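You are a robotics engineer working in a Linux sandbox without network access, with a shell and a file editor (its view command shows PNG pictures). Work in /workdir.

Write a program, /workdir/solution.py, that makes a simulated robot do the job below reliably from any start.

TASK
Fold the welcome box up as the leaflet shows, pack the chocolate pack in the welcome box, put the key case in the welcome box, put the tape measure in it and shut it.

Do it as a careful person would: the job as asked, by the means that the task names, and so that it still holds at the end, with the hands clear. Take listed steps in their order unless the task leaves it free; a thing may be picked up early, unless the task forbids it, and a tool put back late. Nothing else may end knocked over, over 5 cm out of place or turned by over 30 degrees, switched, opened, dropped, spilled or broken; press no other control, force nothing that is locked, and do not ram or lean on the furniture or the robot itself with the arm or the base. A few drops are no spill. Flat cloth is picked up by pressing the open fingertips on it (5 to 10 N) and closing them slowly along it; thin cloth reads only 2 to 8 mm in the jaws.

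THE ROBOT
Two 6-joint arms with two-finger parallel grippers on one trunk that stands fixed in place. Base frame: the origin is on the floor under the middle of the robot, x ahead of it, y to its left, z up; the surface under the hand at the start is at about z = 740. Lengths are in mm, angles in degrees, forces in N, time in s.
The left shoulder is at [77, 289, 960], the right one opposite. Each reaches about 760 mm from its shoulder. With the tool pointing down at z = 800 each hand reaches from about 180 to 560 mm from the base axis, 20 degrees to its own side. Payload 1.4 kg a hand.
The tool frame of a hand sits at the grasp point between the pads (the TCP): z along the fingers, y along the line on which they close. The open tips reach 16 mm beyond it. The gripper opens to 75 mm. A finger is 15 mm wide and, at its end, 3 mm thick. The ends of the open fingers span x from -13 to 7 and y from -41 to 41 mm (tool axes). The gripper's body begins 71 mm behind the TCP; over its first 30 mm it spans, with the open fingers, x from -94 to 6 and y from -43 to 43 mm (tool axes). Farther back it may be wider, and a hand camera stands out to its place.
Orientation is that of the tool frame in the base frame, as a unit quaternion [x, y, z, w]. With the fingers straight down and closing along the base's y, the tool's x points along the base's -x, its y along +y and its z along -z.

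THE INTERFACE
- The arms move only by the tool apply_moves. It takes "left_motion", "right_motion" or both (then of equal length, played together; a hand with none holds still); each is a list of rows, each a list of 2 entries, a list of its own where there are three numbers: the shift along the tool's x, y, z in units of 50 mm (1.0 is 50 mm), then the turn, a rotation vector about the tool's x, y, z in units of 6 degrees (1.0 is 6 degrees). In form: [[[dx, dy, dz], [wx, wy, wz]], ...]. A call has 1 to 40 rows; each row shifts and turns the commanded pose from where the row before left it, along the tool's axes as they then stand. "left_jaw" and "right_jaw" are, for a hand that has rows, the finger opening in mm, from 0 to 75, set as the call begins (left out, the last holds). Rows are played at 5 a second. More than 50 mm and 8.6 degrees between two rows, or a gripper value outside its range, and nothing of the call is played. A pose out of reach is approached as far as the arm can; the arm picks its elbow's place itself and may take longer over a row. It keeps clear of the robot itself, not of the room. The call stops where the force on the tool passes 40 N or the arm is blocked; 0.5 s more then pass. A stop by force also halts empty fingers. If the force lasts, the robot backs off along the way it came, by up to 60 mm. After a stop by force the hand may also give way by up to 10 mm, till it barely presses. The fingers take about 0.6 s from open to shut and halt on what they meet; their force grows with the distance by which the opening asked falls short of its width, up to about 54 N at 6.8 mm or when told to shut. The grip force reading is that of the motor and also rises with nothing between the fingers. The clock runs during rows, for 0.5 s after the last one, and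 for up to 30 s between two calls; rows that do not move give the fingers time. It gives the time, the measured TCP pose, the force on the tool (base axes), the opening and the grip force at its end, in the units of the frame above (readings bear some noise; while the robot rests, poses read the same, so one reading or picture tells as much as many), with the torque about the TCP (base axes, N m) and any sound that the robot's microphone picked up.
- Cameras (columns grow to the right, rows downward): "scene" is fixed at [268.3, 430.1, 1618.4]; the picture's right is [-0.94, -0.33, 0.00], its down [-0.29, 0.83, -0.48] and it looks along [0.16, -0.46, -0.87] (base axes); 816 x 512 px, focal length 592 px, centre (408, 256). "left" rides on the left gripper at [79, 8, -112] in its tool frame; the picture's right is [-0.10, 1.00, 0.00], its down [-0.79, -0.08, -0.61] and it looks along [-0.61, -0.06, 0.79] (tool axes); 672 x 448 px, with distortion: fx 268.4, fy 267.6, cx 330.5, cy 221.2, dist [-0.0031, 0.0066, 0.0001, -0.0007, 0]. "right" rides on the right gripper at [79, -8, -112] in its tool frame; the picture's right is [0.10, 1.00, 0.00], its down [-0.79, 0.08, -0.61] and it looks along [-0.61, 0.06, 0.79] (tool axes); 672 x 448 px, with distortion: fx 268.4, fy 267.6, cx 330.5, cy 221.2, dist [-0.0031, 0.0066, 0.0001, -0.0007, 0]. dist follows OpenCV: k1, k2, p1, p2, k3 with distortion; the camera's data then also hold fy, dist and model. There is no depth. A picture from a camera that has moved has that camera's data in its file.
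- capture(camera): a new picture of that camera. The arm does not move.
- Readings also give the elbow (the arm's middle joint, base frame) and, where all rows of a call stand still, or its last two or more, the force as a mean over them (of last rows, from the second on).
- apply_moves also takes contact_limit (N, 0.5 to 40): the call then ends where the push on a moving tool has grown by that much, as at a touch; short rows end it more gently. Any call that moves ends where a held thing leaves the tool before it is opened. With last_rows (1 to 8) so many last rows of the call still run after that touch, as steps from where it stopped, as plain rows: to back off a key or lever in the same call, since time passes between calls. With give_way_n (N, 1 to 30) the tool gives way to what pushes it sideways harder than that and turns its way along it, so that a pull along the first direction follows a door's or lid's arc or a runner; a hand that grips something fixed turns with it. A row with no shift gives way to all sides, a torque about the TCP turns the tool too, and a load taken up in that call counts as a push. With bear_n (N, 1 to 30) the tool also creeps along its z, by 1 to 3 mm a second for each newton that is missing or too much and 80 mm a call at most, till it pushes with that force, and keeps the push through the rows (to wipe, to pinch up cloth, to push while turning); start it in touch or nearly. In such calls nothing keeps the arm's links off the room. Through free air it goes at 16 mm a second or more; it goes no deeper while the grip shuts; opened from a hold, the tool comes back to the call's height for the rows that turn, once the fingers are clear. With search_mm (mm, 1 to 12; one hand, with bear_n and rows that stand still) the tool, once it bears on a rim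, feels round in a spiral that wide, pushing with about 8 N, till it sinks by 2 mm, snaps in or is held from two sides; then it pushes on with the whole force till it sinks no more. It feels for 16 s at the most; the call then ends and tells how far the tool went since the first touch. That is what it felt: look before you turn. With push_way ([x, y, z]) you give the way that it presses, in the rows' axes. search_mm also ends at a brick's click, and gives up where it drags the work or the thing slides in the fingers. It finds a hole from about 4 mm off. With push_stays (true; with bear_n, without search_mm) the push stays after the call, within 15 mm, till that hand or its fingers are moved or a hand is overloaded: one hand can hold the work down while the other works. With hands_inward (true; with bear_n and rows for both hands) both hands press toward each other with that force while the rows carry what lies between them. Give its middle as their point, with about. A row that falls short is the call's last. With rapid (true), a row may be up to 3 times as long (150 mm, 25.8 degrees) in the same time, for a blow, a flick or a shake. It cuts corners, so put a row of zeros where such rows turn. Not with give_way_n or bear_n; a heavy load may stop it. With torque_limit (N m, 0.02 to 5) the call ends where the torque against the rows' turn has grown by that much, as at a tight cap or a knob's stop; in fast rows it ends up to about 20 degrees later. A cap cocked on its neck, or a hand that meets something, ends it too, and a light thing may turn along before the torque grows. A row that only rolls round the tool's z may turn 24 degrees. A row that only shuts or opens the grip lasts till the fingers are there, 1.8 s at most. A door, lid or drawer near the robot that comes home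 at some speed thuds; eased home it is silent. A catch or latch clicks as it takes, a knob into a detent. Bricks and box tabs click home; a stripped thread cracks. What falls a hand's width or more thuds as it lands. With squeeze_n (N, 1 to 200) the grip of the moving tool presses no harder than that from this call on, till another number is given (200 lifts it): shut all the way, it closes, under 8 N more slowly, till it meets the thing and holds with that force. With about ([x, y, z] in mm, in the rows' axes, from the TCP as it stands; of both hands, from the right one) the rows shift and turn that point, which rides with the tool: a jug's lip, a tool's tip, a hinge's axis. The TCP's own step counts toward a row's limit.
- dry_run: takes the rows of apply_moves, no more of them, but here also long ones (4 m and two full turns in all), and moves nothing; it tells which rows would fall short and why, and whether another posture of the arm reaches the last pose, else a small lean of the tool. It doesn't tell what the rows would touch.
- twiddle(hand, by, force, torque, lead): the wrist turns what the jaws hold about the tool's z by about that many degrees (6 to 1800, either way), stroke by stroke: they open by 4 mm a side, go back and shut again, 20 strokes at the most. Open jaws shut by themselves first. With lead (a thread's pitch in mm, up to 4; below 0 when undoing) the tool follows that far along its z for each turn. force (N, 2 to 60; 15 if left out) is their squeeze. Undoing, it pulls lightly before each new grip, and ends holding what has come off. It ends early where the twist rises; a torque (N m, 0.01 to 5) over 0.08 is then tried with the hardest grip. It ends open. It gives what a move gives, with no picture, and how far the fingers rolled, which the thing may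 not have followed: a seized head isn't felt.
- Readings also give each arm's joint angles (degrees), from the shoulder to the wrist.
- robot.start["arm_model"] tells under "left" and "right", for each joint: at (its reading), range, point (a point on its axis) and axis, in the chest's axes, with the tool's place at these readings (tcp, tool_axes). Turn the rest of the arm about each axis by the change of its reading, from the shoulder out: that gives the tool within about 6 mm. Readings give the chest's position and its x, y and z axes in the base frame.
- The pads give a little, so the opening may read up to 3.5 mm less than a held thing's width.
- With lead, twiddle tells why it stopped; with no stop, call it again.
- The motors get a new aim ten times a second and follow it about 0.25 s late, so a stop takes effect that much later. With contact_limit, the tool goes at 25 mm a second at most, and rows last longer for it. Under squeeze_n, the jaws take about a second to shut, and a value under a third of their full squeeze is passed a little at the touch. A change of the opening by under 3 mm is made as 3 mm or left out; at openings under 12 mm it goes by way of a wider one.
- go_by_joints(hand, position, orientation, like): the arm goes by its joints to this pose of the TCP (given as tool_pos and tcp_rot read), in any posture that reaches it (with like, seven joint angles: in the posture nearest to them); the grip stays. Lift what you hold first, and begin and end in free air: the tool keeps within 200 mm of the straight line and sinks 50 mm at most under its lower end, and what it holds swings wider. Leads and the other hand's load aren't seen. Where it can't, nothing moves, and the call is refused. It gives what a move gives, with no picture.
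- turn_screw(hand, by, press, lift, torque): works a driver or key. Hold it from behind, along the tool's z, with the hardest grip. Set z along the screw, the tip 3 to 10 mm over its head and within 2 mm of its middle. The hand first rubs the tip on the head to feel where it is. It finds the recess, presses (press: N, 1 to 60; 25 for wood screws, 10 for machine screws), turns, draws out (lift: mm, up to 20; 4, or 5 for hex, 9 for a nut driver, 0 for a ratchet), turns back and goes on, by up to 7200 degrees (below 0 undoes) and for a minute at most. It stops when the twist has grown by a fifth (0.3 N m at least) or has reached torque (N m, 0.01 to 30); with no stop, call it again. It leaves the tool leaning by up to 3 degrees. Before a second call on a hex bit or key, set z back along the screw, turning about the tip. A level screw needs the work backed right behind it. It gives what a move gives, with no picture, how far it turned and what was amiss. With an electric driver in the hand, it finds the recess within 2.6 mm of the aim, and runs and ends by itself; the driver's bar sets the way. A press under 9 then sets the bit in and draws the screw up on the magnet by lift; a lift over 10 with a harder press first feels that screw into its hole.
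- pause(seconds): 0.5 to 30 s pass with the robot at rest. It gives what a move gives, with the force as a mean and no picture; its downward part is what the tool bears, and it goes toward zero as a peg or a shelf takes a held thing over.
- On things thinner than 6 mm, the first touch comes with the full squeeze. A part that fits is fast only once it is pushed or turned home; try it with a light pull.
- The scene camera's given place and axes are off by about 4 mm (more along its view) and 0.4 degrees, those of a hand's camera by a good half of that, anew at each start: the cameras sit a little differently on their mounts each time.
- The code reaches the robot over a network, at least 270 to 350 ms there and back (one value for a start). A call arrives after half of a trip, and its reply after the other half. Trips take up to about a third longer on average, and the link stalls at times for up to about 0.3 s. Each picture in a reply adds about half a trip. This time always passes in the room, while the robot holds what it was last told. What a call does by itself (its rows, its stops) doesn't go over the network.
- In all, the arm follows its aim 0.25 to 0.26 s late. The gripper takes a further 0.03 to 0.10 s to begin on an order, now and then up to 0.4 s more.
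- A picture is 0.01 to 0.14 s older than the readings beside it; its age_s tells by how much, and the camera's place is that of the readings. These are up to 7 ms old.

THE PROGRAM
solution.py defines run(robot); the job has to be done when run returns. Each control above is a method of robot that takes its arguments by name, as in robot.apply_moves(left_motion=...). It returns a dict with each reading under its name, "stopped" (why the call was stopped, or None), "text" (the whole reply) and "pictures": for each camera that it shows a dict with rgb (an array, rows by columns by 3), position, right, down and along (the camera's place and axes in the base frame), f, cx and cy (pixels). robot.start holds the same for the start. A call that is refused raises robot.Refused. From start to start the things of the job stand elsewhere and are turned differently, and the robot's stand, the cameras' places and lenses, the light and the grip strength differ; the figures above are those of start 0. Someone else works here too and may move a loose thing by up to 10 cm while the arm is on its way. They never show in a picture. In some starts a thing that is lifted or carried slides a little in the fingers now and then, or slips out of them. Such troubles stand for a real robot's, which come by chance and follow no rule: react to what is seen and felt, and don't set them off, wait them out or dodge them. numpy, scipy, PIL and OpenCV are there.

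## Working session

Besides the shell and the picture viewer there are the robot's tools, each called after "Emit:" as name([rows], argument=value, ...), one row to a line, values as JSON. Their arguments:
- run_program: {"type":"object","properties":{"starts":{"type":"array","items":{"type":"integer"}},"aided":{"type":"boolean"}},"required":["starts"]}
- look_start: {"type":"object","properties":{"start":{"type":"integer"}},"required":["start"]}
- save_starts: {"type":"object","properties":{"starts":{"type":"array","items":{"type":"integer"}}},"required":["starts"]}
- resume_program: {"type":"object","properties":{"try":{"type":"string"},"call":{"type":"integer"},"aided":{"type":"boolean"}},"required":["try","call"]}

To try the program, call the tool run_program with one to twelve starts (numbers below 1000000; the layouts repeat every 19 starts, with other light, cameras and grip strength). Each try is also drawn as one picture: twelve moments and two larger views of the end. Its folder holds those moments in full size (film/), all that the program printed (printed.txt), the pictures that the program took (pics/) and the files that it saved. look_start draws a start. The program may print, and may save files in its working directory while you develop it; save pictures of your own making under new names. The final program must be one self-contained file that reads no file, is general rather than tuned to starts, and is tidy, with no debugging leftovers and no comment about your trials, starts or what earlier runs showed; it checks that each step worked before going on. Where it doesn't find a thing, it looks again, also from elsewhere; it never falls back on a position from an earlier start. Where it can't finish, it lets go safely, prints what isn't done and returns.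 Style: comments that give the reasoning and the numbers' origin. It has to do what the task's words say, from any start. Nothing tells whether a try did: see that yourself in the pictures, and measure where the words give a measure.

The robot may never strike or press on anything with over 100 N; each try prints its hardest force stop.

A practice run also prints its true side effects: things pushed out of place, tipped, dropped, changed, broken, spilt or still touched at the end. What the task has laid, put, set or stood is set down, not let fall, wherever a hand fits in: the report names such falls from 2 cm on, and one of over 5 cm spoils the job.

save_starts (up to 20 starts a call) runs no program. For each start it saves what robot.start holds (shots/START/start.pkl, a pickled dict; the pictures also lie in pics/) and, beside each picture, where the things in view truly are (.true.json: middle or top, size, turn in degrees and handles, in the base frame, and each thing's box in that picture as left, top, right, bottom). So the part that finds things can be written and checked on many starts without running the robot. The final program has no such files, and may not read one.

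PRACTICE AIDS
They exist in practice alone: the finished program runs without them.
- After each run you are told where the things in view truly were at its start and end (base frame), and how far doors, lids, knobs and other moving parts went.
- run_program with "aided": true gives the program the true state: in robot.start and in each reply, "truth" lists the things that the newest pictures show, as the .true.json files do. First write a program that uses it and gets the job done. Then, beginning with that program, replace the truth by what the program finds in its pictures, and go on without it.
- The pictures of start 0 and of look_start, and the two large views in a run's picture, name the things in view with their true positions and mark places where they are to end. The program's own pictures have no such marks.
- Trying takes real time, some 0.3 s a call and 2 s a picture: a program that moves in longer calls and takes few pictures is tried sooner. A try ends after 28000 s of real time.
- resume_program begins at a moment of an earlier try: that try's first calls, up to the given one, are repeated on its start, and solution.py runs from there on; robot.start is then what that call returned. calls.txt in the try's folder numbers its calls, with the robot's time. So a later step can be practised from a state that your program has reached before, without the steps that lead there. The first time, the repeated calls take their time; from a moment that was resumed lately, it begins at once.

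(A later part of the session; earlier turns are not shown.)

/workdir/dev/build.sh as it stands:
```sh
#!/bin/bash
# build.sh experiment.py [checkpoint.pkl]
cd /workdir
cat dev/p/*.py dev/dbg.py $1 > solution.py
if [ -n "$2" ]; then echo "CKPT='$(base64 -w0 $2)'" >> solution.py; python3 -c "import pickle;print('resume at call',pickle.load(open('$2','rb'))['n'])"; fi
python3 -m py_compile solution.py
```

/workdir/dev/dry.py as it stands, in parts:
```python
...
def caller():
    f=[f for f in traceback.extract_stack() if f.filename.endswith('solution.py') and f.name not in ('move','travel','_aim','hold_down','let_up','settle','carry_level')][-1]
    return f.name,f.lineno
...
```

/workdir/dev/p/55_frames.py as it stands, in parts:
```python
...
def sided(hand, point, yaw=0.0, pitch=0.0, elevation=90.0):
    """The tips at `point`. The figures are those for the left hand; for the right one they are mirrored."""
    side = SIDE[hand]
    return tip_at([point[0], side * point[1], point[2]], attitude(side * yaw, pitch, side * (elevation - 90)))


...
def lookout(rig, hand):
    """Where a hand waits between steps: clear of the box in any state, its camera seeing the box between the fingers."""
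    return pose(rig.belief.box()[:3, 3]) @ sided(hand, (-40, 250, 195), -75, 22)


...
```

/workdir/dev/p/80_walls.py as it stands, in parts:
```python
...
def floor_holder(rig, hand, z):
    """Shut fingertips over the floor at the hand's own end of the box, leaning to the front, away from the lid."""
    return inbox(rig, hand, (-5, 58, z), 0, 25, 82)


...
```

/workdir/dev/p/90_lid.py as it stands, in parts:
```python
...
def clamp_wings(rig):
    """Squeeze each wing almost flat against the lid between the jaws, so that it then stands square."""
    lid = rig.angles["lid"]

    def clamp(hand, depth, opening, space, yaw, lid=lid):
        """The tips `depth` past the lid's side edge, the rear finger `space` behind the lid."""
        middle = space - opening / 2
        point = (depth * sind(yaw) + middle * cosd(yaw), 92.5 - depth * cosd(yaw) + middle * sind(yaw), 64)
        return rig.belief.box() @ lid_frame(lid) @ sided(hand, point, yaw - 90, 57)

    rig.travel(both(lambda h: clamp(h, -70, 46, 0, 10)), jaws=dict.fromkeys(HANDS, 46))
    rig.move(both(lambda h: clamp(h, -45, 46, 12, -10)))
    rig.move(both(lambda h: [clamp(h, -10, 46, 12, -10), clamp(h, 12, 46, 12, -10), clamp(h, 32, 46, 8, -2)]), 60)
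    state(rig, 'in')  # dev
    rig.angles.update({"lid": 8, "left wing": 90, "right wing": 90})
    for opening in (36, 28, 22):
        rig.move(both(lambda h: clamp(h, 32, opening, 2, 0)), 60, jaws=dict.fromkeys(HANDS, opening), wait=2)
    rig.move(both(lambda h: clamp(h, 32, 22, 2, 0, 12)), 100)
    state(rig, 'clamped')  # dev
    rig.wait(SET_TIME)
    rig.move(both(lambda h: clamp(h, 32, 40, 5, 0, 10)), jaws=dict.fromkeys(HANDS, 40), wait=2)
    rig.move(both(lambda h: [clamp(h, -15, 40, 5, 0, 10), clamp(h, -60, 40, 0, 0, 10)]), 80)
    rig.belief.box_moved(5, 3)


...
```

```bash
cd /workdir; cat dev/p/99_* dev/stub.py dev/dbg.py dev/dry.py dev/clear.py dev/vt.py dev/dumps.py dev/last.sh
```

```text
# ---------------------------------------------------------------- the job

WALL_UP, EAR_IN, WING_IN = 76, 76, 84     # least angles at which the next fold still clears these panels


def achieve(rig, what, done, step, look=inspect, tries=4):
    """Repeat a step until a look shows it done."""
    for _ in range(tries):
        if done():
            return
        log('>>', what)  # dev
        mark(rig, what)  # dev
        try:
            step()
        except Snag as snag:
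            print(f"{what}: {snag}; trying again")
            log('SNAG', snag)  # dev
            back_off(rig)
            rig.belief.box_moved(15, 8)
        look(rig)
    if not done():
        raise GiveUp(what)


def stands_at(rig, goal, shift, angle):
    miss = abs(place_of(rig.belief.box()) - goal)
    return miss[:2].max() < shift and miss[2] < angle


def fold_box(rig, turned, home):
    angles = rig.angles
    achieve(rig, "turning the blank", lambda: stands_at(rig, turned, 25, 8), lambda: swing_blank(rig, turned))
    achieve(rig, "folding the back wall", lambda: angles["back"] >= WALL_UP
            or angles["left back ear"] > 50  # dev
            , lambda: fold_back(rig))
    achieve(rig, "folding the front wall", lambda: angles["front"] >= WALL_UP
            or angles["left back ear"] > 50  # dev
            , lambda: fold_front(rig))
    achieve(rig, "turning the box back", lambda: stands_at(rig, home, 15, 6), lambda: shift_box(rig, home), tries=6)
    for hand in HANDS:
        achieve(rig, f"folding the {hand} ears", lambda: min(angles[f"{hand} {wall} ear"] for wall in ("front", "back")) >= EAR_IN,
                lambda: fold_ears(rig, hand))
    for hand in HANDS:
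        achieve(rig, "straightening the box", lambda: stands_at(rig, home, 22, 8), lambda: shift_box(rig, home))
        achieve(rig, f"rolling the {hand} side wall", lambda: rig.locked[hand] >= 2, lambda: fold_side(rig, hand))
        # With one side locked the back wall stands firm, and the lid can be bent out of the hands' way.
        achieve(rig, "opening the lid", lambda: angles["lid"] < -10, lambda: open_lid(rig))


def close_box(rig, home):
    angles = rig.angles

    def wings():
        return min(angles[hand + " wing"] for hand in HANDS)

    def straighten():
        achieve(rig, "straightening the box", lambda: stands_at(rig, home, 15, 5), lambda: shift_box(rig, home))

    straighten()
    achieve(rig, "folding the wings", lambda: wings() >= 35, lambda: swing_wings(rig))
    straighten()
    achieve(rig, "squaring the wings", lambda: wings() >= WING_IN, lambda: clamp_wings(rig))
    straighten()
    achieve(rig, "folding the tuck flap", lambda: angles["tuck"] >= 36, lambda: crease_tuck(rig))
    achieve(rig, "shutting the lid", lambda: angles["lid"] >= 85, lambda: shut_lid(rig), tries=1)


def job(rig):
    if not hasattr(rig, 'begun'):  # dev
        survey(rig)
        rig.begun = place_of(rig.belief.box())
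        gauge(rig)  # dev
        rig.items, rig.packed = {}, []
        for name in ITEMS:
            find_item(rig, name)
    start = rig.begun
    # The arms fold best about 400 mm ahead; a blank that lies farther out is a sign of a table that begins farther out.
    ahead = max(400.0, start[0] - 45)
    turned, home = np.array([ahead, 0, 90 if start[2] > 0 else -90]), np.array([ahead + 5, 0, 0])
    free = FreeRoom(rig, swept_outlines(start, turned, home), max(300, start[0] - 70))
    if rig.angles['front'] < 20:  # dev
        for name in ITEMS:
            achieve(rig, f"moving the {name} aside", lambda: not free.in_the_way(name), lambda: set_aside(rig, name, free),
                    lambda rig: find_item(rig, name))
    if min(rig.locked.values()) < 2:  # dev
        if rig.angles['back'] > 60: turned = place_of(rig.belief.box())  # dev
        fold_box(rig, turned, home)
    free.outlines = [carry(box_at(home), [[-80, -160, 0], [140, -160, 0], [140, 160, 0], [-80, 160, 0]])[:, :2]]
    for name in ITEMS:
        achieve(rig, f"packing the {name}", lambda: name in rig.packed, lambda: pack(rig, name, free),
                lambda rig: check_packed(rig, name))
    close_box(rig, home)


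ITEMS = {"chocolate pack": (110, 50, 8), "key case": (95, 48, 14), "tape measure": (52, 52, 14)}
THICKNESS = 16.0
_NAMES = {'front wall': 'front', 'back wall': 'back', 'lid': 'lid', 'tuck flap': 'tuck'}
for _s in HANDS:
    for _a, _b in (('front ear', 'front ear'), ('back ear', 'back ear'), ('outer wall', 'outer'), ('wall top', 'top'), ('inner wall', 'inner'), ('lid wing', 'wing')): _NAMES[_s + ' ' + _a] = _s + ' ' + _b
def known(rig, name): return rig.robot.known.get(name)
def true_place(rig):
    b = known(rig, 'welcome box'); return np.array([*b['centre'][:2], (b['yaw'] + 90 + 180) % 360 - 180])
def gauge(rig):
    rig.gauge = rig.belief.box() @ inv(box_at(true_place(rig))); log('gauge', place_of(rig.belief.box()) - true_place(rig))
def dump(rig, kind, pictures, **more):
    rig.dumps = getattr(rig, 'dumps', 0) + 1
    d = dict(kind=kind, n=rig.robot.n, gauge=getattr(rig, 'gauge', None), known=dict(rig.robot.known), fresh=dict(rig.robot.fresh), angles=dict(rig.angles), place=place_of(rig.belief.box()),
             cov=rig.belief.cov[-3:, -3:].copy(), camera=dict(rig.camera), widths={h: rig.width(h) for h in HANDS}, tools={h: rig.where(h) for h in HANDS}, packed=list(getattr(rig, 'packed', [])),
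             pictures=[(p.name, {**{k: v for k, v in p.raw.items() if k != 'rgb'}, 'png': cv2.imencode('.png', p.raw['rgb'])[1]}, rig.viewpoint(p)(rig.belief.mean)) for p in pictures], **more)
    pickle.dump(d, open('d%03d_%s.pkl' % (rig.robot.n, kind), 'wb'))
_init = Picture.__init__
def _keep(self, name, data):
    _init(self, name, data); self.raw = data
Picture.__init__ = _keep
def fit_box(rig, pictures):
    dump(rig, 'box', pictures)
    p = place_of(rig.gauge @ box_at(true_place(rig))); was = rig.belief.mean[-1]
    if abs((p[2] - was + 180) % 360 - 180) > 90: p[2] = (p[2] + 360) % 360 - 180
    rig.belief.mean[-3:] = p
    for k, v in _NAMES.items():
        t = known(rig, 'welcome box ' + k)
        if t and rig.robot.fresh['welcome box ' + k] >= rig.robot.n - 5: rig.angles[v] = t['now']
def true_item(rig, name):
    t = known(rig, name); return place_of(rig.gauge @ box_at([*t['centre'][:2], t['yaw']]))
def find_item(rig, name):
    if rig.robot.fresh.get(name, -9) < rig.robot.n: dump(rig, 'find', [rig.look('scene')], name=name)
    rig.items[name] = true_item(rig, name); return rig.items[name]
def sight_item(rig, name, picture):
    dump(rig, 'item', [picture], name=name)
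    return true_item(rig, name) if rig.robot.fresh[name] == rig.robot.n else None
def check_packed(rig, name):
    inspect(rig)
    p = carry(inv(rig.belief.box()), [*true_item(rig, name)[:2], 0]); log(name, known(rig, name), p)
    if abs(p[0]) < 50 and abs(p[1]) < 90: rig.packed.append(name)
def mark(rig, what):
    checkpoint(rig, '%03d' % rig.robot.n)
def run(robot):
    rig = restore(robot) if 'CKPT' in globals() else Rig(Counting(robot))
    try: job(rig)
    except (GiveUp, Snag) as e: log('GAVE UP', repr(e)); print('gave up', e)
    except Exception: log(traceback.format_exc()); raise
    log('end', truth(rig), 't', rig.reply['time_s'])


import pickle, base64, time, traceback
np.set_printoptions(precision=1, suppress=True, linewidth=200)
_LOG = open('log.txt', 'w')
def log(*a):
    print(*a, file=_LOG); _LOG.flush()
class Counting:
    def __init__(s, robot, n=0):
        s._r, s.n, s.start, s.Refused, s.truth, s.calls = robot, n, robot.start, robot.Refused, robot.start.get('truth'), []
        s.known = {t['name']: t for t in s.truth or []}; s.fresh = dict.fromkeys(s.known, n)
    def __getattr__(s, name):
        f = getattr(s._r, name)
        def call(**kw):
            s.n += 1
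            r = f(**kw)
            s.truth = r.get('truth') or s.truth
            for t in r.get('truth') or []: s.known[t['name']] = t; s.fresh[t['name']] = s.n
            if r.get('stopped'): log('   #%d STOPPED' % s.n, r['stopped'], r['left_force'], r['right_force'])
            ex = [l for l in r['text'].split('\n') if not l.startswith(('time_s', 'left_', 'right_', 'left joints', 'right joints', 'chest', 'taken', 'truth', 'stopped', 'stops so far'))]
            if ex and name != 'capture': log('   #%d' % s.n, ex)
            return r
        return call
_ABB = {'front wall': 'F', 'back wall': 'B', 'lid': 'lid', 'tuck flap': 'tuck'}
for _s in ('left', 'right'):
    for _a, _b in (('front ear', 'fe'), ('back ear', 'be'), ('outer wall', 'o'), ('wall top', 't'), ('inner wall', 'i'), ('lid wing', 'w')): _ABB[_s + ' ' + _a] = _s[0].upper() + _b
def truth(rig):
    tr = rig.robot.truth or []
    d = {_ABB[t['name'][12:]]: round(t['now']) for t in tr if 'now' in t}
    b = [t for t in tr if t['name'] == 'welcome box']
    return ' '.join('%s=%d' % (k, d[k]) for k in _ABB.values() if k in d and d[k] != 0) + (' box %d,%d,%d y%d t%d' % (*b[0]['centre'], b[0]['yaw'] + 90, b[0].get('tilt', 0)) if b else '')
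def vec(v, n=0): return '(' + ','.join('%.*f' % (n, x) for x in v).replace('-0,', '0,') + ')'
def state(rig, label='', hands=HANDS):
    B = inv(rig.belief.box()); s = ''
    for h in hands:
        w = carry(B @ rig.where(h), TIP); g = carry(B @ rig.goal[h], TIP)
        s += ' %s %s d%s F%s' % (h[0].upper(), vec(w), vec(w - g), vec(B[:3, :3] @ rig.load(h), 1))
    if rig.holder: s += ' H%s' % vec(rig.force(rig.holder))
    log('#%d %s%s | %s' % (rig.robot.n, label, s, truth(rig)))
def snap(rig, label, *cams):
    for c in cams or ('scene',):
        r = rig.robot.capture(camera=c)['pictures'][c]
        cv2.imwrite('s%03d_%s_%s.png' % (rig.robot.n, label, c[0]), r['rgb'][..., ::-1])
    state(rig, label)
def checkpoint(rig, name, extra=None):
    d = {k: v for k, v in rig.__dict__.items() if k not in ('robot', 'reply', 'arms', 'belief')}
    d['reply'] = {k: v for k, v in rig.reply.items() if k not in ('pictures', 'truth')}
    pickle.dump(dict(d=d, arms={h: a.__dict__ for h, a in rig.arms.items()}, belief=rig.belief.__dict__, n=rig.robot.n, extra=extra, known=rig.robot.known), open('ck_%s.pkl' % name, 'wb'))
def restore(robot):
    c = pickle.loads(base64.b64decode(CKPT)); rig = Rig.__new__(Rig); rig.__dict__.update(c['d'])
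    rig.robot = Counting(robot, c['n']); rig.arms = {}
    rig.robot.known = {**c.get('known', {}), **rig.robot.known}; rig.robot.fresh = {**dict.fromkeys(rig.robot.known, 0), **rig.robot.fresh}
    for h, a in c['arms'].items():
        rig.arms[h] = Arm.__new__(Arm); rig.arms[h].__dict__.update(a)
    rig.belief = Belief(); rig.belief.__dict__.update(c['belief']); rig.extra = c['extra']
    if not hasattr(rig, 'clicks'): rig.clicks, rig.astray = 0, True
    if not hasattr(rig, 'push'): rig.push = {h: np.zeros(3) for h in HANDS}
    return rig
def true_angles(rig):
    return {t['name'][12:].replace(' wall', '').replace(' flap', '').replace('wall top', 'top').replace('lid wing', 'wing'): t['now'] for t in rig.robot.truth if 'now' in t}
def true_box(rig):
    b = [t for t in rig.robot.truth if t['name'] == 'welcome box'][0]
    return pose([*b['centre'][:2], TABLE], turn([0, 0, b['yaw'] + 90]))
"""Run the job against a perfect fake robot: checks reach, code errors and (with -c) the clearance of free moves."""
import sys, os, pickle, json, glob, numpy as np, traceback
sys.path.insert(0,'/workdir/dev'); os.chdir('/tmp')
G={}; exec(compile(open('/workdir/solution.py').read(),'/workdir/solution.py','exec'),G)
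import clear
Rig=G['Rig']; CHECK='-c' in sys.argv
class R:
    class Refused(Exception): pass
low={}; hits={}
def caller():
    f=[f for f in traceback.extract_stack() if f.filename.endswith('solution.py') and f.name not in ('move','travel','_aim','hold_down','let_up','settle','carry_level')][-1]
    return f.name,f.lineno
def send(self,rows,jaws,holding=False,**options):
    self.robot.n+=1; self.reply=dict(self.reply)
    for h in jaws: self.reply[h+'_grip_width']=jaws[h] if jaws[h] else (49.5 if 'squeeze_n' in options else 2.0)
    if CHECK:
        B=self.belief.box()
        for h in rows:
            if np.linalg.norm(self.push[h])>0: continue
            for T in rows[h][::2]+rows[h][-1:]:
                w=self.reply[h+'_grip_width']
                for (a,b),d in clear.clearance(h,G['inv'](B)@T,self.angles,0 if w<3 else round(w),8,B).items():
                    if a!='joints': k=hits.setdefault((*caller(),h[0]),{}); k[a,b]=min(d,k.get((a,b),99))
        n=max(len(r) for r in rows.values())
        for i in list(range(0,n,3))+[n-1]:
            P={h:G['inv'](B)@(rows[h][i] if h in rows else self.command[h]) for h in G['HANDS']}
            if np.linalg.norm(P['left'][:3,3]-P['right'][:3,3])<330:
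                d=clear.hand_gap(P['left'],P['right'],self.reply['left_grip_width'],self.reply['right_grip_width'],B)
                if d<35: k=hits.setdefault((*caller(),'-'),{}); k['hands','gap']=min(d,k.get(('hands','gap'),99))
    for h in rows:
        T=self.arms[h].forward(self.wanted[h])[0]
        self.reply[h+'_tool_pos']=T[:3,3]; self.reply[h+'_tcp_rot']=G['Rotation'].from_matrix(T[:3,:3]).as_quat()
        q=np.zeros(7); q[G['JOINTS']]=self.wanted[h]; self.reply[h+'_joint angles']=q
        self.command[h]=rows[h][-1]
    if caller()[0]=='lock_side': self.clicks+=1
Rig._play=send; Rig.wait=lambda s,t:None; Rig.take_over=Rig.rest
row=Rig._aim
def _row(self,hand,q):
    a=self.arms[hand]; c=q+self.lead[hand]+a.giving(q)@self.push[hand]; m=np.minimum(c-a.limits[:,0],a.limits[:,1]-c)
    if m.min()<2.5: k=(*caller(),hand[0],int(m.argmin())); low[k]=min(round(float(m.min()),1),low.get(k,9))
    return row(self,hand,q)
Rig._aim=_row; Rig.look=lambda s,c:None; Rig.firmer=lambda s,h:s.push[h]
for k in ('snap','state','mark','gauge','fit_box','log'): G[k]=lambda *a,**k:None
rake=G['rake']
def _rake(rig,name,place,to): rake(rig,name,place,to); rig.items[name]=np.r_[to,place[2]]; print('  raked',name,place,to)
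G['rake']=_rake
aside=G['set_aside']
def _aside(rig,name,free): p=rig.items[name]; aside(rig,name,free); print('  aside',name,p,rig.items[name])
G['set_aside']=_aside
def back(rig): 
    e=sys.exc_info()[1]; print('  SNAG',e,[(f.name,f.lineno) for f in traceback.extract_tb(e.__traceback__) if f.name not in('move','achieve','<lambda>')]); raise G['GiveUp']()
G['back_off']=back; G['print']=lambda *a:None
for n in [int(a) for a in sys.argv[1:] if a!='-c']:
    R.start=pickle.load(open('/workdir/shots/%d/start.pkl'%n,'rb')); seen={}
    for f in sorted(glob.glob('/workdir/shots/%d/pics/*.true.json'%n)):
        for t in json.load(open(f))['things']: seen.setdefault(t['name'],t)
    def survey(rig):
        b=seen['welcome box']; rig.belief.mean[-3:]=[*b['centre'][:2],b['yaw']+90]; rig.move(dict(G['PARK']))
    G['survey']=survey
    G['find_item']=lambda rig,name:rig.items.setdefault(name,np.array([*seen[name]['centre'][:2],seen[name]['yaw']]))
    G['sight_item']=lambda rig,name,p:rig.items[name]
    G['check_packed']=lambda rig,name:(G['inspect'](rig),rig.packed.append(name))
    print(n)
    try: G['job'](Rig(G['Counting'](R())))
    except (G['GiveUp'],G['Snag']) as e: print('  GIVEUP',e,[(f.name,f.lineno) for f in traceback.extract_tb(e.__traceback__)][2:])
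print('tight joints:',low)
for k,v in hits.items(): clear.show(k,v)
"""Offline clearance between a hand and the box's panels."""
import numpy as np, glob, pickle, cv2
_g={}
exec("".join(open(f).read() for f in sorted(glob.glob("/workdir/dev/p/[1-5]*.py"))),_g); globals().update(_g)
def _box(x0,x1,y0,y1,z0,z1,s=5):
    g=np.stack(np.meshgrid(*[np.linspace(a,b,max(2,int((b-a)/s)+1)) for a,b in ((x0,x1),(y0,y1),(z0,z1))],indexing='ij'),-1)
    m=np.ones(g.shape[:3],bool); m[1:-1,1:-1,1:-1]=False
    return g[m]
def _cyl(c,axis,r,h):
    axis=unit(axis); a=unit(np.cross(axis,[0.3,0.5,0.7])); b=np.cross(axis,a)
    return np.array([np.array(c)+axis*t+rr*(a*cosd(k)+b*sind(k)) for t in np.linspace(-h/2,h/2,int(h/7)+2) for k in range(0,360,12) for rr in ((r,r*.66,r*.33) if abs(t)==h/2 else (r,))])
def hand_points(hand,opening=0):
    P={'tip':[],'finger':[]}
    for d in np.arange(0,80,3.):
        th=np.interp(d,[0,26,62,80],[3,7.8,23,25]); x0=-6-d*0.727
        for s in (1,-1):
            pts=[[x,s*(opening/2+y),15.3-d] for x in np.linspace(x0,5,int((5-x0)/4)+2) for y in (0,th)]+[[x,s*(opening/2+y),15.3-d] for x in (x0,5) for y in np.linspace(0,th,int(th/4)+2)]
            P['tip' if d<14 else 'finger']+=pts
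    w=max(43,opening/2+25)
    P['plate']=_box(-94,6,-w,w,-101,-65)
    P['motor']=_cyl([-44,0,-150],[0,0,1],34,100)
    c=np.array([90,8*SIDE[hand],-124.])
    P['camera']=c+_box(-14,14,-14,14,-14,14)
    P['stalk']=np.vstack([_cyl((c+[-20,0,-140])/2*[1,0,1]+[0,c[1],0],c*[1,0,1]-[-20,0,-140],6,100)])
    return {k:np.array(v,float) for k,v in P.items()}
def _poly_dist(p,line):
    a=np.array([l[:2] for l in line],float); b=np.roll(a,-1,0); e=b-a
    t=np.clip(((p[:,None]-a)*e).sum(2)/(e*e).sum(1),0,1)
    d=np.linalg.norm(p[:,None]-a-t[...,None]*e,axis=2).min(1)
    cross=((a[:,1]>p[:,None,1])!=(b[:,1]>p[:,None,1]))&(p[:,None,0]<a[:,0]+(p[:,None,1]-a[:,1])*e[:,0]/(e[:,1]+1e-12))
    return np.where(cross.sum(1)%2==1,0,d)
_H={}
_st=pickle.load(open('/workdir/shots/2/start.pkl','rb'))
ARMS={h:Arm(_st['arm_model'][h],pose(_st['chest position'])) for h in HANDS}
BOX=pose([400,0,TABLE])
def arm_points(hand,T,box=None):
    box=BOX if box is None else box; a=ARMS[hand]; W=box@T
    q=np.array([np.degrees(np.arctan2(W[1,3]-300*SIDE[hand],W[0,3]-60))*-1*0+a.zero[0],*a.zero[1:]])
    for t in (0.25,0.5,0.75,1): q,room=a.inverse(between(a.tool,W,t),q)
    F,p,ax=a.forward(q); B=inv(box)
    c=p[5]+ax[5]*((p[4]-p[5])@ax[5]); out=unit(p[4]-c)
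    P={'j5':_cyl(c+72*out,out,31,66),'j4':_cyl(p[3],ax[3],34,70),'fore':_cyl((p[2]+p[3])/2,p[3]-p[2],27,np.linalg.norm(p[3]-p[2]))}
    return {k:carry(B,v) for k,v in P.items()},q,room
def clearance(hand,T,angles,opening=0,limit=12,box=None):
    """T: tool pose in the box's frame. Gives {(part,panel): mm} below limit."""
    if (hand,opening) not in _H: _H[hand,opening]=hand_points(hand,opening)
    out={}; poses=panel_poses(angles)
    parts,q,room=arm_points(hand,T,box)
    if room<6: out['joints',str(np.round(q))]=room
    for part,w in {**{k:carry(T,v) for k,v in _H[hand,opening].items()},**parts}.items():
        if w[:,2].min()<limit and part!='tip': out[part,'table']=round(w[:,2].min())
        for name,P in poses.items():
            if name=='floor' and part=='tip': continue
            l=carry(inv(P),w); h=abs(l[:,2]-CARD/2); near=h<limit+2
            if not near.any(): continue
            d=np.hypot(np.maximum(h[near]-CARD/2,0),_poly_dist(l[near,:2],PANELS[name][3])).min()
            if d<limit: out[part,name]=round(d)
    return out
def show(label,c,skip=()):
    print(label,' '.join('%s/%s=%d'%(a,b.replace('left ','L').replace('right ','R'),d) for (a,b),d in c.items() if (a,b) not in skip and a not in skip))
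def hand_gap(Tl,Tr,ol=0,orr=0,box=None):
    from scipy.spatial import cKDTree
    a,b=[np.vstack([carry(T,np.vstack(list(hand_points(h,o).values())))]+list(arm_points(h,T,box)[0].values())) for h,T,o in (('left',Tl,ol),('right',Tr,orr))]
    return round(cKDTree(a).query(b)[0].min())
"""Offline test of the box fit on dumps."""
import sys, os, time; sys.path.insert(0,'/workdir/dev')
from dumps import *
exec("".join(open(f).read() for f in sorted(glob.glob("/workdir/dev/p/[1-5]*.py"))))
np.set_printoptions(precision=1, suppress=True, linewidth=220)
N={'front wall': 'front', 'back wall': 'back', 'lid': 'lid', 'tuck flap': 'tuck'}
for s in HANDS:
    for a, b in (('front ear', 'front ear'), ('back ear', 'back ear'), ('outer wall', 'outer'), ('wall top', 'top'), ('inner wall', 'inner'), ('lid wing', 'wing')): N[s + ' ' + a] = s + ' ' + b
AB={c:(''.join(w[0] for w in c.split()).capitalize() if ' ' in c else c) for c in CREASES}
def truth_of(d,fresh=6):
    b=d['known']['welcome box']; p=place_of(d['gauge']@box_at([*b['centre'][:2],b['yaw']+90]))
    p[2]=d['place'][2]+(p[2]-d['place'][2]+90)%180-90
    return p,{v:d['known']['welcome box '+k]['now'] for k,v in N.items() if d['fresh'].get('welcome box '+k,-99)>=d['n']-fresh}
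def views_of(d): return [View(Picture(n,data),cam,d['camera'].get(n)) for n,data,cam in d['pictures']]
def draw(fit,d,scale=1):
    ims=[]
    for v,F,(n,data,_) in zip(fit.views,fit.frames(fit.state),d['pictures']):
        im=cv2.resize((data['rgb'][...,::-1]*(0.6+0.4*v.clear[...,None])).astype(np.uint8),None,fx=scale,fy=scale,interpolation=cv2.INTER_CUBIC)
        _,_,at,_,e=v.edges(F,2)
        for p,g in zip(at,e.max(1)): cv2.circle(im,tuple(np.round((p+.5)*scale-.5).astype(int).tolist()),1,(0,255,0) if g>.4 else (0,0,255),-1)
        ims.append(im)
    return np.hstack(ims)
def report(f,fit,d,extra=''):
    p,a=truth_of(d); sd=np.sqrt(np.diag(fit.cov))
    print(f[-26:-8],'place',fit.state[:3]-p,extra,' '.join('%s=%d%+d'%(AB[c],a[c],round(fit.state[3+i]-a[c])) for i,c in enumerate(CREASES) if c in a and abs(fit.state[3+i]-a[c])>2.5))
if __name__=='__main__':
    ims=[]
    for f in sys.argv[1:]:
        d=load(f); t=time.time()
        fit=BoxFit(views_of(d),np.r_[d['place'],[d['angles'][c] for c in CREASES]],np.r_[6,6,4,[8]*len(CREASES)])
        fit.climb([0,1,2]); t1=time.time()-t
        q=fit.refine([10,6,4,3,3])
        report(f,fit,d,'q%.2f n%d t%.1f %.1f'%(q,fit.count,t1,time.time()-t)); ims.append(draw(fit,d))
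    cv2.imwrite('/tmp/a.png',np.vstack(ims[:3]))
import pickle, cv2, numpy as np, glob
def load(f):
    d=pickle.load(open(f,'rb'))
    for name,data,cam in d['pictures']: data['rgb']=cv2.imdecode(data['png'],1)
    return d
#!/bin/bash
# last.sh [cols scale [pattern]] : log and pictures of the newest run
cd /workdir; d=$(ls -td runs/*/ | head -1); echo $d $(date +%H:%M)
grep -v "^\(left\|right\) [0-9]" $d/log.txt | cut -c1-220; tail -n 5 $d/printed.txt
f=$(ls $d/s[0-9]*${3}*.png 2>/dev/null); [ -n "$f" ] && python3 dev/mont.py /tmp/a.png ${1:-3} ${2:-0.7} $f
```

```bash
cd /workdir; python3 - <<'E'
import re
p='dev/p/55_frames.py'; s=open(p).read()
s=s.replace("sided(hand, (-40, 250, 195), -75, 22)","sided(hand, (-70, 235, 240), -60, 36)"); open(p,'w').write(s)
p='dev/p/90_lid.py'; s=open(p).read()
s=s.replace("for opening in (36, 28, 22):","for opening in (36, 28, 20):").replace("clamp(h, 32, 22, 2, 0, 12)","clamp(h, 32, 20, 2, 0, 12)"); open(p,'w').write(s)
p='dev/p/80_walls.py'; s=open(p).read()
s=s.replace("(-5, 58, z), 0, 25, 82)","(-5, 66, z), 0, 25, 80)"); open(p,'w').write(s)
E
dev/build.sh dev/stub.py; time python3 dev/dry.py 2 1 -c
```

```text
2
  aside chocolate pack [ 313. -299.   97.] [ 300.  -428.     1.9]
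1
  aside key case [566. 205.  32.] [492. 424. -14.]
tight joints: {}
('swing_blank', 1030, 'l') tip/Louter=6
('swing_blank', 1030, 'r') tip/Router=6 tip/Rtop=8
('swing_blank', 1041, 'l') tip/Lfront ear=0 tip/Louter=0 finger/table=3 finger/Lfront ear=0 finger/Louter=4 tip/Lback ear=0
('swing_blank', 1041, 'r') tip/Rback ear=0 tip/Router=0 tip/Rfront ear=0 finger/table=3 finger/Rfront ear=0 finger/Router=4
('fold_back', 1224, 'l') finger/floor=6
('lift_edge', 1129, 'r') tip/tuck=5 tip/Rinner=5
('lift_edge', 1131, 'r') tip/tuck=0 tip/Rinner=0
('pinch_edge', 1146, 'r') tip/tuck=0 tip/Rinner=0
('fold_back', 1232, 'r') finger/tuck=7
('fold_back', 1236, 'r') plate/lid=8
('overbend', 1214, 'r') finger/back=0 finger/lid=0 plate/back=4 plate/lid=0 motor/lid=0 motor/tuck=0 camera/Rwing=0 j5/lid=0 j5/tuck=0 j5/Lwing=4 j4/tuck=0 camera/lid=5 tip/back=0 tip/lid=4 finger/front=0 tip/front=0
('fold_back', 1241, 'l') finger/table=-53 finger/floor=0 finger/front=0 plate/table=-21 plate/front=0
('fold_front', 1251, 'l') finger/table=7 plate/table=7
('take_flap', 1167, 'r') tip/tuck=0 finger/tuck=0
('swing_flap', 1186, 'r') finger/tuck=7
('fold_front', 1257, 'l') tip/front=0 finger/table=7 finger/front=5
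('fold_front', 1259, 'r') tip/tuck=0 finger/tuck=0
('fold_front', 1260, 'r') tip/tuck=0
('fold_front', 1267, 'r') plate/lid=0 j4/tuck=4
('fold_front', 1268, 'r') plate/back=2 plate/lid=0 motor/lid=4 j4/tuck=0 motor/tuck=5
('overbend', 1206, '-') hands/gap=11
('overbend', 1209, '-') hands/gap=19
('overbend', 1214, 'l') finger/front=0 tip/front=0 finger/back=0 finger/lid=0 plate/back=4 plate/lid=0 motor/lid=0 motor/tuck=0 camera/Lwing=0 j5/lid=0 j5/tuck=0 j5/Rwing=3 j4/tuck=0 camera/lid=5 tip/back=0 tip/lid=4
('overbend', 1214, '-') hands/gap=10
('fold_front', 1273, 'r') finger/table=-33 finger/floor=0 finger/back=0 plate/back=0 plate/lid=0 motor/back=0 motor/lid=0 camera/Rwing=0 stalk/lid=3 stalk/Rwing=2 j4/lid=0 j4/tuck=0 fore/tuck=0 motor/tuck=0 finger/lid=8
('fold_front', 1275, 'r') plate/lid=3
('shift_box', 1065, 'l') tip/front=0 finger/front=0
('shift_box', 1069, 'l') tip/front=0 finger/front=0
('fold_ears', 1295, 'r') finger/floor=7 plate/front=8
('fold_ears', 1312, 'l') tip/Lback ear=0 finger/Lback ear=0 plate/Lwing=0 tip/Lfront ear=3 finger/Lfront ear=0
('fold_ears', 1306, 'l') tip/Lfront ear=0 finger/Lfront ear=0
('fold_ears', 1313, 'r') finger/table=-32 finger/floor=0 finger/front=0 plate/front=0 plate/Rfront ear=3 motor/front=2
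('fold_ears', 1295, 'l') finger/floor=7 plate/front=8
('fold_ears', 1312, 'r') tip/Rback ear=0 finger/Rback ear=0 plate/Rwing=0 tip/Rfront ear=3 finger/Rfront ear=0
('fold_ears', 1306, 'r') tip/Rfront ear=0 finger/Rfront ear=0
('fold_ears', 1313, 'l') finger/table=-32 finger/floor=0 finger/front=0 plate/front=0 plate/Lfront ear=1 motor/front=1
('fold_side', 1410, 'r') finger/Rfront ear=0 finger/Rback ear=7
('fold_side', 1411, 'r') finger/Rfront ear=0 finger/Rback ear=2 plate/Rfront ear=1
('lift_edge', 1129, 'l') tip/Linner=5 tip/tuck=5
('lift_edge', 1131, 'l') tip/Linner=0 tip/tuck=0
('pinch_edge', 1146, 'l') tip/Linner=0 tip/tuck=0
('roll_side', 1369, 'l') tip/Linner=0 finger/Linner=0
('roll_side', 1370, 'l') tip/Linner=4
('lock_side', 1431, 'l') tip/Lfront ear=2 tip/Lback ear=1 tip/Louter=0 tip/Linner=3 finger/Lfront ear=1 finger/Lback ear=4 finger/Louter=0 finger/Ltop=0 finger/Linner=3 plate/Ltop=7
('lock_side', 1432, 'l') tip/Lback ear=6 tip/Louter=3 tip/Linner=4 finger/Lfront ear=6 finger/Lback ear=6 finger/Louter=3 finger/Ltop=5 finger/Linner=4 plate/Louter=6 plate/Ltop=4 plate/Linner=5
('lock_side', 1437, 'l') tip/Louter=1 finger/table=-8 finger/floor=4 finger/front=0 finger/Lfront ear=0 finger/Louter=0 finger/Ltop=0 finger/Linner=0 plate/front=0 plate/Lfront ear=0 plate/Louter=0 plate/Ltop=0 plate/Linner=0 tip/Lback ear=0 tip/Linner=0 finger/Lback ear=0
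('lock_side', 1438, 'l') tip/Lback ear=8 tip/Linner=6 finger/Lfront ear=8 finger/Lback ear=8 finger/Ltop=7 finger/Linner=6 plate/Lfront ear=2 plate/Louter=0 plate/Ltop=0 plate/Linner=1
('lock_side', 1441, 'l') finger/table=-36 finger/floor=0 finger/front=0 finger/Lfront ear=0 finger/Louter=0 finger/Linner=0 plate/front=0 plate/Lfront ear=0 plate/Louter=0 plate/Ltop=0 plate/Linner=0 motor/front=4 motor/Lfront ear=8 motor/Louter=7 motor/Ltop=6 motor/Linner=8 tip/Louter=3 finger/Ltop=0 tip/Lback ear=7 tip/Linner=5 finger/Lback ear=7
('lock_side', 1442, 'l') tip/Louter=6 finger/Louter=6 finger/Ltop=7 tip/Linner=8 finger/Linner=8
('fold_side', 1418, 'r') finger/table=-26 finger/floor=0 finger/front=0 finger/Rfront ear=0 finger/Router=0 plate/front=0 plate/Rfront ear=0 plate/Rback ear=5 finger/Rback ear=2
('open_lid', 1655, 'r') finger/Rfront ear=0 finger/Rback ear=7
('open_lid', 1656, 'r') finger/Rfront ear=0 finger/Rback ear=2 plate/Rfront ear=1
('open_lid', 1661, 'l') tip/lid=0 tip/tuck=4 finger/lid=0 finger/tuck=0
('open_lid', 1662, 'r') finger/table=-19 finger/floor=0 finger/front=0 finger/Rfront ear=0 finger/Router=0 plate/front=0 plate/Rfront ear=0 finger/Rback ear=2
('open_lid', 1663, 'r') finger/Rfront ear=5
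('fold_side', 1410, 'l') finger/Ltop=0 finger/Linner=0 finger/Lfront ear=0 finger/Lback ear=7 finger/Louter=0 plate/Louter=5 plate/Ltop=4 plate/Linner=6
('fold_side', 1411, 'l') finger/Lfront ear=0 finger/Lback ear=2 finger/Louter=0 finger/Ltop=0 finger/Linner=0 plate/Lfront ear=1 plate/Louter=0 plate/Ltop=0 plate/Linner=0
('roll_side', 1369, 'r') tip/Rinner=0 finger/Rinner=0
('roll_side', 1370, 'r') tip/Rinner=4
('lock_side', 1431, 'r') tip/Rfront ear=2 tip/Rback ear=1 tip/Router=0 tip/Rinner=3 finger/Rfront ear=1 finger/Rback ear=4 finger/Router=0 finger/Rtop=0 finger/Rinner=3 plate/Rtop=7
('lock_side', 1432, 'r') tip/Rback ear=6 tip/Router=3 tip/Rinner=4 finger/Rfront ear=6 finger/Rback ear=6 finger/Router=3 finger/Rtop=5 finger/Rinner=4 plate/Router=6 plate/Rtop=4 plate/Rinner=5
('lock_side', 1437, 'r') tip/Router=1 finger/table=-8 finger/floor=4 finger/front=0 finger/Rfront ear=0 finger/Router=0 finger/Rtop=0 finger/Rinner=0 plate/front=0 plate/Rfront ear=0 plate/Router=0 plate/Rtop=0 plate/Rinner=0 tip/Rback ear=0 tip/Rinner=0 finger/Rback ear=0
('lock_side', 1438, 'r') tip/Rback ear=8 tip/Rinner=6 finger/Rfront ear=8 finger/Rback ear=8 finger/Rtop=7 finger/Rinner=6 plate/Rfront ear=2 plate/Router=0 plate/Rtop=0 plate/Rinner=1
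('lock_side', 1441, 'r') finger/table=-36 finger/floor=0 finger/front=0 finger/Rfront ear=0 finger/Router=0 finger/Rinner=0 plate/front=0 plate/Rfront ear=0 plate/Router=0 plate/Rtop=0 plate/Rinner=0 motor/front=5 motor/Router=7 motor/Rtop=6 motor/Rinner=7 tip/Router=3 finger/Rtop=0 tip/Rback ear=7 tip/Rinner=5 finger/Rback ear=7
('lock_side', 1442, 'r') tip/Router=6 finger/Router=6 finger/Rtop=7 tip/Rinner=8 finger/Rinner=8
('fold_side', 1418, 'l') finger/table=-26 finger/floor=0 finger/front=0 finger/Lfront ear=0 finger/Louter=0 finger/Linner=0 plate/front=0 plate/Lfront ear=0 plate/Lback ear=5 plate/Louter=0 plate/Ltop=0 plate/Linner=0 finger/Ltop=0 finger/Lback ear=2
('fold_side', 1419, 'l') finger/Ltop=6 finger/Linner=6
('swing_wings', 1676, 'l') tip/Lwing=3 finger/Lwing=0
('swing_wings', 1676, 'r') tip/Rwing=3 finger/Rwing=0
('swing_wings', 1677, 'l') tip/Lwing=7 finger/Lwing=8
('swing_wings', 1677, 'r') tip/Rwing=7 finger/Rwing=8
('swing_wings', 1682, '-') hands/gap=0
('swing_wings', 1684, '-') hands/gap=1
('swing_wings', 1687, 'l') finger/Lwing=0 tip/Lwing=2
('swing_wings', 1687, 'r') finger/Rwing=0 tip/Rwing=2
('swing_wings', 1688, 'l') tip/Lwing=1 finger/Lwing=0
('swing_wings', 1688, 'r') tip/Rwing=1 finger/Rwing=0
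('swing_wings', 1689, 'l') tip/Lwing=0 finger/Lwing=0
('swing_wings', 1689, 'r') tip/Rwing=0 finger/Rwing=0
('clamp_wings', 1705, 'l') tip/Lwing=0 finger/Lwing=0 tip/lid=0 finger/lid=0 finger/tuck=0 plate/tuck=6
('clamp_wings', 1705, 'r') tip/Rwing=0 finger/Rwing=0 tip/lid=0 finger/lid=0 finger/tuck=0 plate/tuck=6
('clamp_wings', 1709, 'l') tip/lid=0 finger/lid=0 finger/tuck=0 finger/Lwing=0 plate/tuck=5
('clamp_wings', 1709, 'r') tip/lid=0 finger/lid=0 finger/tuck=0 finger/Rwing=0 plate/tuck=5
('clamp_wings', 1710, 'l') tip/lid=3 finger/lid=0 finger/tuck=0 finger/Lwing=0 plate/tuck=6
('clamp_wings', 1710, 'r') tip/lid=3 finger/lid=0 finger/tuck=0 finger/Rwing=0 plate/tuck=6
('clamp_wings', 1713, 'l') tip/lid=2 finger/lid=0 finger/tuck=0 finger/Lwing=0 plate/tuck=7
('clamp_wings', 1713, 'r') tip/lid=2 finger/lid=0 finger/tuck=0 finger/Rwing=0 plate/tuck=7
('clamp_wings', 1714, 'l') tip/lid=5 tip/Lwing=1 finger/lid=2 finger/tuck=4 finger/Lwing=0
('clamp_wings', 1714, 'r') tip/lid=5 tip/Rwing=1 finger/lid=2 finger/tuck=4 finger/Rwing=0
('crease_tuck', 1727, 'l') tip/tuck=2 finger/tuck=1
('crease_tuck', 1727, 'r') finger/Rtop=4 finger/Rinner=4
('crease_tuck', 1728, 'r') tip/front=0 finger/front=0 finger/Rtop=4 finger/Rinner=4
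('crease_tuck', 1734, 'l') tip/tuck=2 finger/tuck=1 tip/lid=1 finger/Lwing=3
('crease_tuck', 1737, 'l') tip/tuck=0 finger/tuck=2
('crease_tuck', 1738, 'l') tip/tuck=0 finger/tuck=0
('crease_tuck', 1738, 'r') finger/front=8 finger/Rtop=4 finger/Rinner=4
('crease_tuck', 1739, 'l') tip/tuck=6
('crease_tuck', 1739, 'r') tip/front=3 finger/front=7
('shut_lid', 1775, 'r') tip/back=0 tip/lid=0 finger/back=0 finger/lid=0
('shut_lid', 1776, '-') hands/gap=20
('shut_lid', 1782, '-') hands/gap=10
('shut_lid', 1785, 'r') tip/back=0 tip/lid=0 finger/back=0 finger/lid=0
('shut_lid', 1790, 'l') tip/tuck=4 finger/lid=0 finger/tuck=0 finger/Lwing=1 tip/lid=0
('shut_lid', 1791, 'r') tip/back=2 tip/lid=3 finger/lid=8
('fold_back', 1224, 'r') finger/floor=6
('fold_back', 1232, 'l') finger/tuck=7
('fold_back', 1236, 'l') plate/lid=8
('fold_back', 1241, 'r') finger/table=-53 finger/floor=0 finger/front=0 plate/table=-21 plate/front=0
('fold_front', 1251, 'r') finger/table=7 plate/table=7
('take_flap', 1167, 'l') tip/tuck=0 finger/tuck=0
('swing_flap', 1186, 'l') finger/tuck=7
('fold_front', 1257, 'r') tip/front=0 finger/table=7 finger/front=5
('fold_front', 1259, 'l') tip/tuck=0 finger/tuck=0
('fold_front', 1260, 'l') tip/tuck=0
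('fold_front', 1267, 'l') plate/lid=0 j4/tuck=4
('fold_front', 1268, 'l') plate/back=2 plate/lid=0 motor/lid=4 j4/tuck=0 motor/tuck=5
('fold_front', 1273, 'l') finger/table=-33 finger/floor=0 finger/back=0 plate/back=0 plate/lid=0 motor/back=0 motor/lid=0 camera/Lwing=0 stalk/lid=3 stalk/Lwing=2 j4/lid=0 j4/tuck=0 fore/tuck=0 motor/tuck=0 finger/lid=8
('fold_front', 1275, 'l') plate/lid=3
('shift_box', 1065, 'r') tip/front=0 finger/front=0
('shift_box', 1069, 'r') tip/front=0 finger/front=0
real	2m50.585s
user	2m49.220s
sys	0m0.129s
```

```bash
cd /workdir; python3 - <<'E'
p='dev/p/80_walls.py'; s=open(p).read()
s=s.replace("(-5, 66, z), 0, 25, 80)","(-5, 60, z), 0, 25, 82)"); open(p,'w').write(s)
p='dev/dry.py'; s=open(p).read()
s=s.replace("CHECK='-c' in sys.argv","CHECK=[a[3:].split(',') for a in sys.argv if a.startswith('-c=')]")
s=s.replace("    if CHECK:\n","    if CHECK and caller()[0] in CHECK[0]:\n").replace("if a!='-c']","if a[0]!='-']").replace("if d<35:","if d<50:")
open(p,'w').write(s)
E
dev/build.sh dev/stub.py; time python3 dev/dry.py 2 -c=inspect,roll_side,lock_side,fold_side | grep -E "gap|inspect|fold_side"
```

```text
('fold_side', 1410, 'r') finger/Rfront ear=5
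('fold_side', 1411, 'r') finger/Rfront ear=2 plate/Rfront ear=0
('roll_side', 1390, '-') hands/gap=47
('fold_side', 1418, 'r') finger/table=-26 finger/floor=0 finger/front=0 finger/Rfront ear=0 finger/Router=0 plate/front=0 plate/Rfront ear=0 plate/Rback ear=5
('fold_side', 1419, '-') hands/gap=31
('fold_side', 1410, 'l') finger/Lfront ear=5 finger/Louter=7 finger/Ltop=2 finger/Linner=1 plate/Louter=5 plate/Ltop=4 plate/Linner=6
('fold_side', 1411, 'l') finger/Lfront ear=2 finger/Louter=6 finger/Ltop=0 finger/Linner=0 plate/Lfront ear=0 plate/Louter=0 plate/Ltop=0 plate/Linner=1
('fold_side', 1418, 'l') finger/table=-25 finger/floor=0 finger/front=0 finger/Lfront ear=0 finger/Louter=0 finger/Linner=0 plate/front=0 plate/Lfront ear=0 plate/Lback ear=5 plate/Louter=0 plate/Ltop=0 plate/Linner=0 finger/Ltop=0
real	0m27.760s
user	0m27.806s
sys	0m0.074s
```

```bash
cd /workdir; sed -i 's/(-5, 60, z), 0, 25, 82)/(-5, 57, z), 0, 25, 82)/' dev/p/80_walls.py; dev/build.sh dev/stub.py
```

```text
(no output)
```

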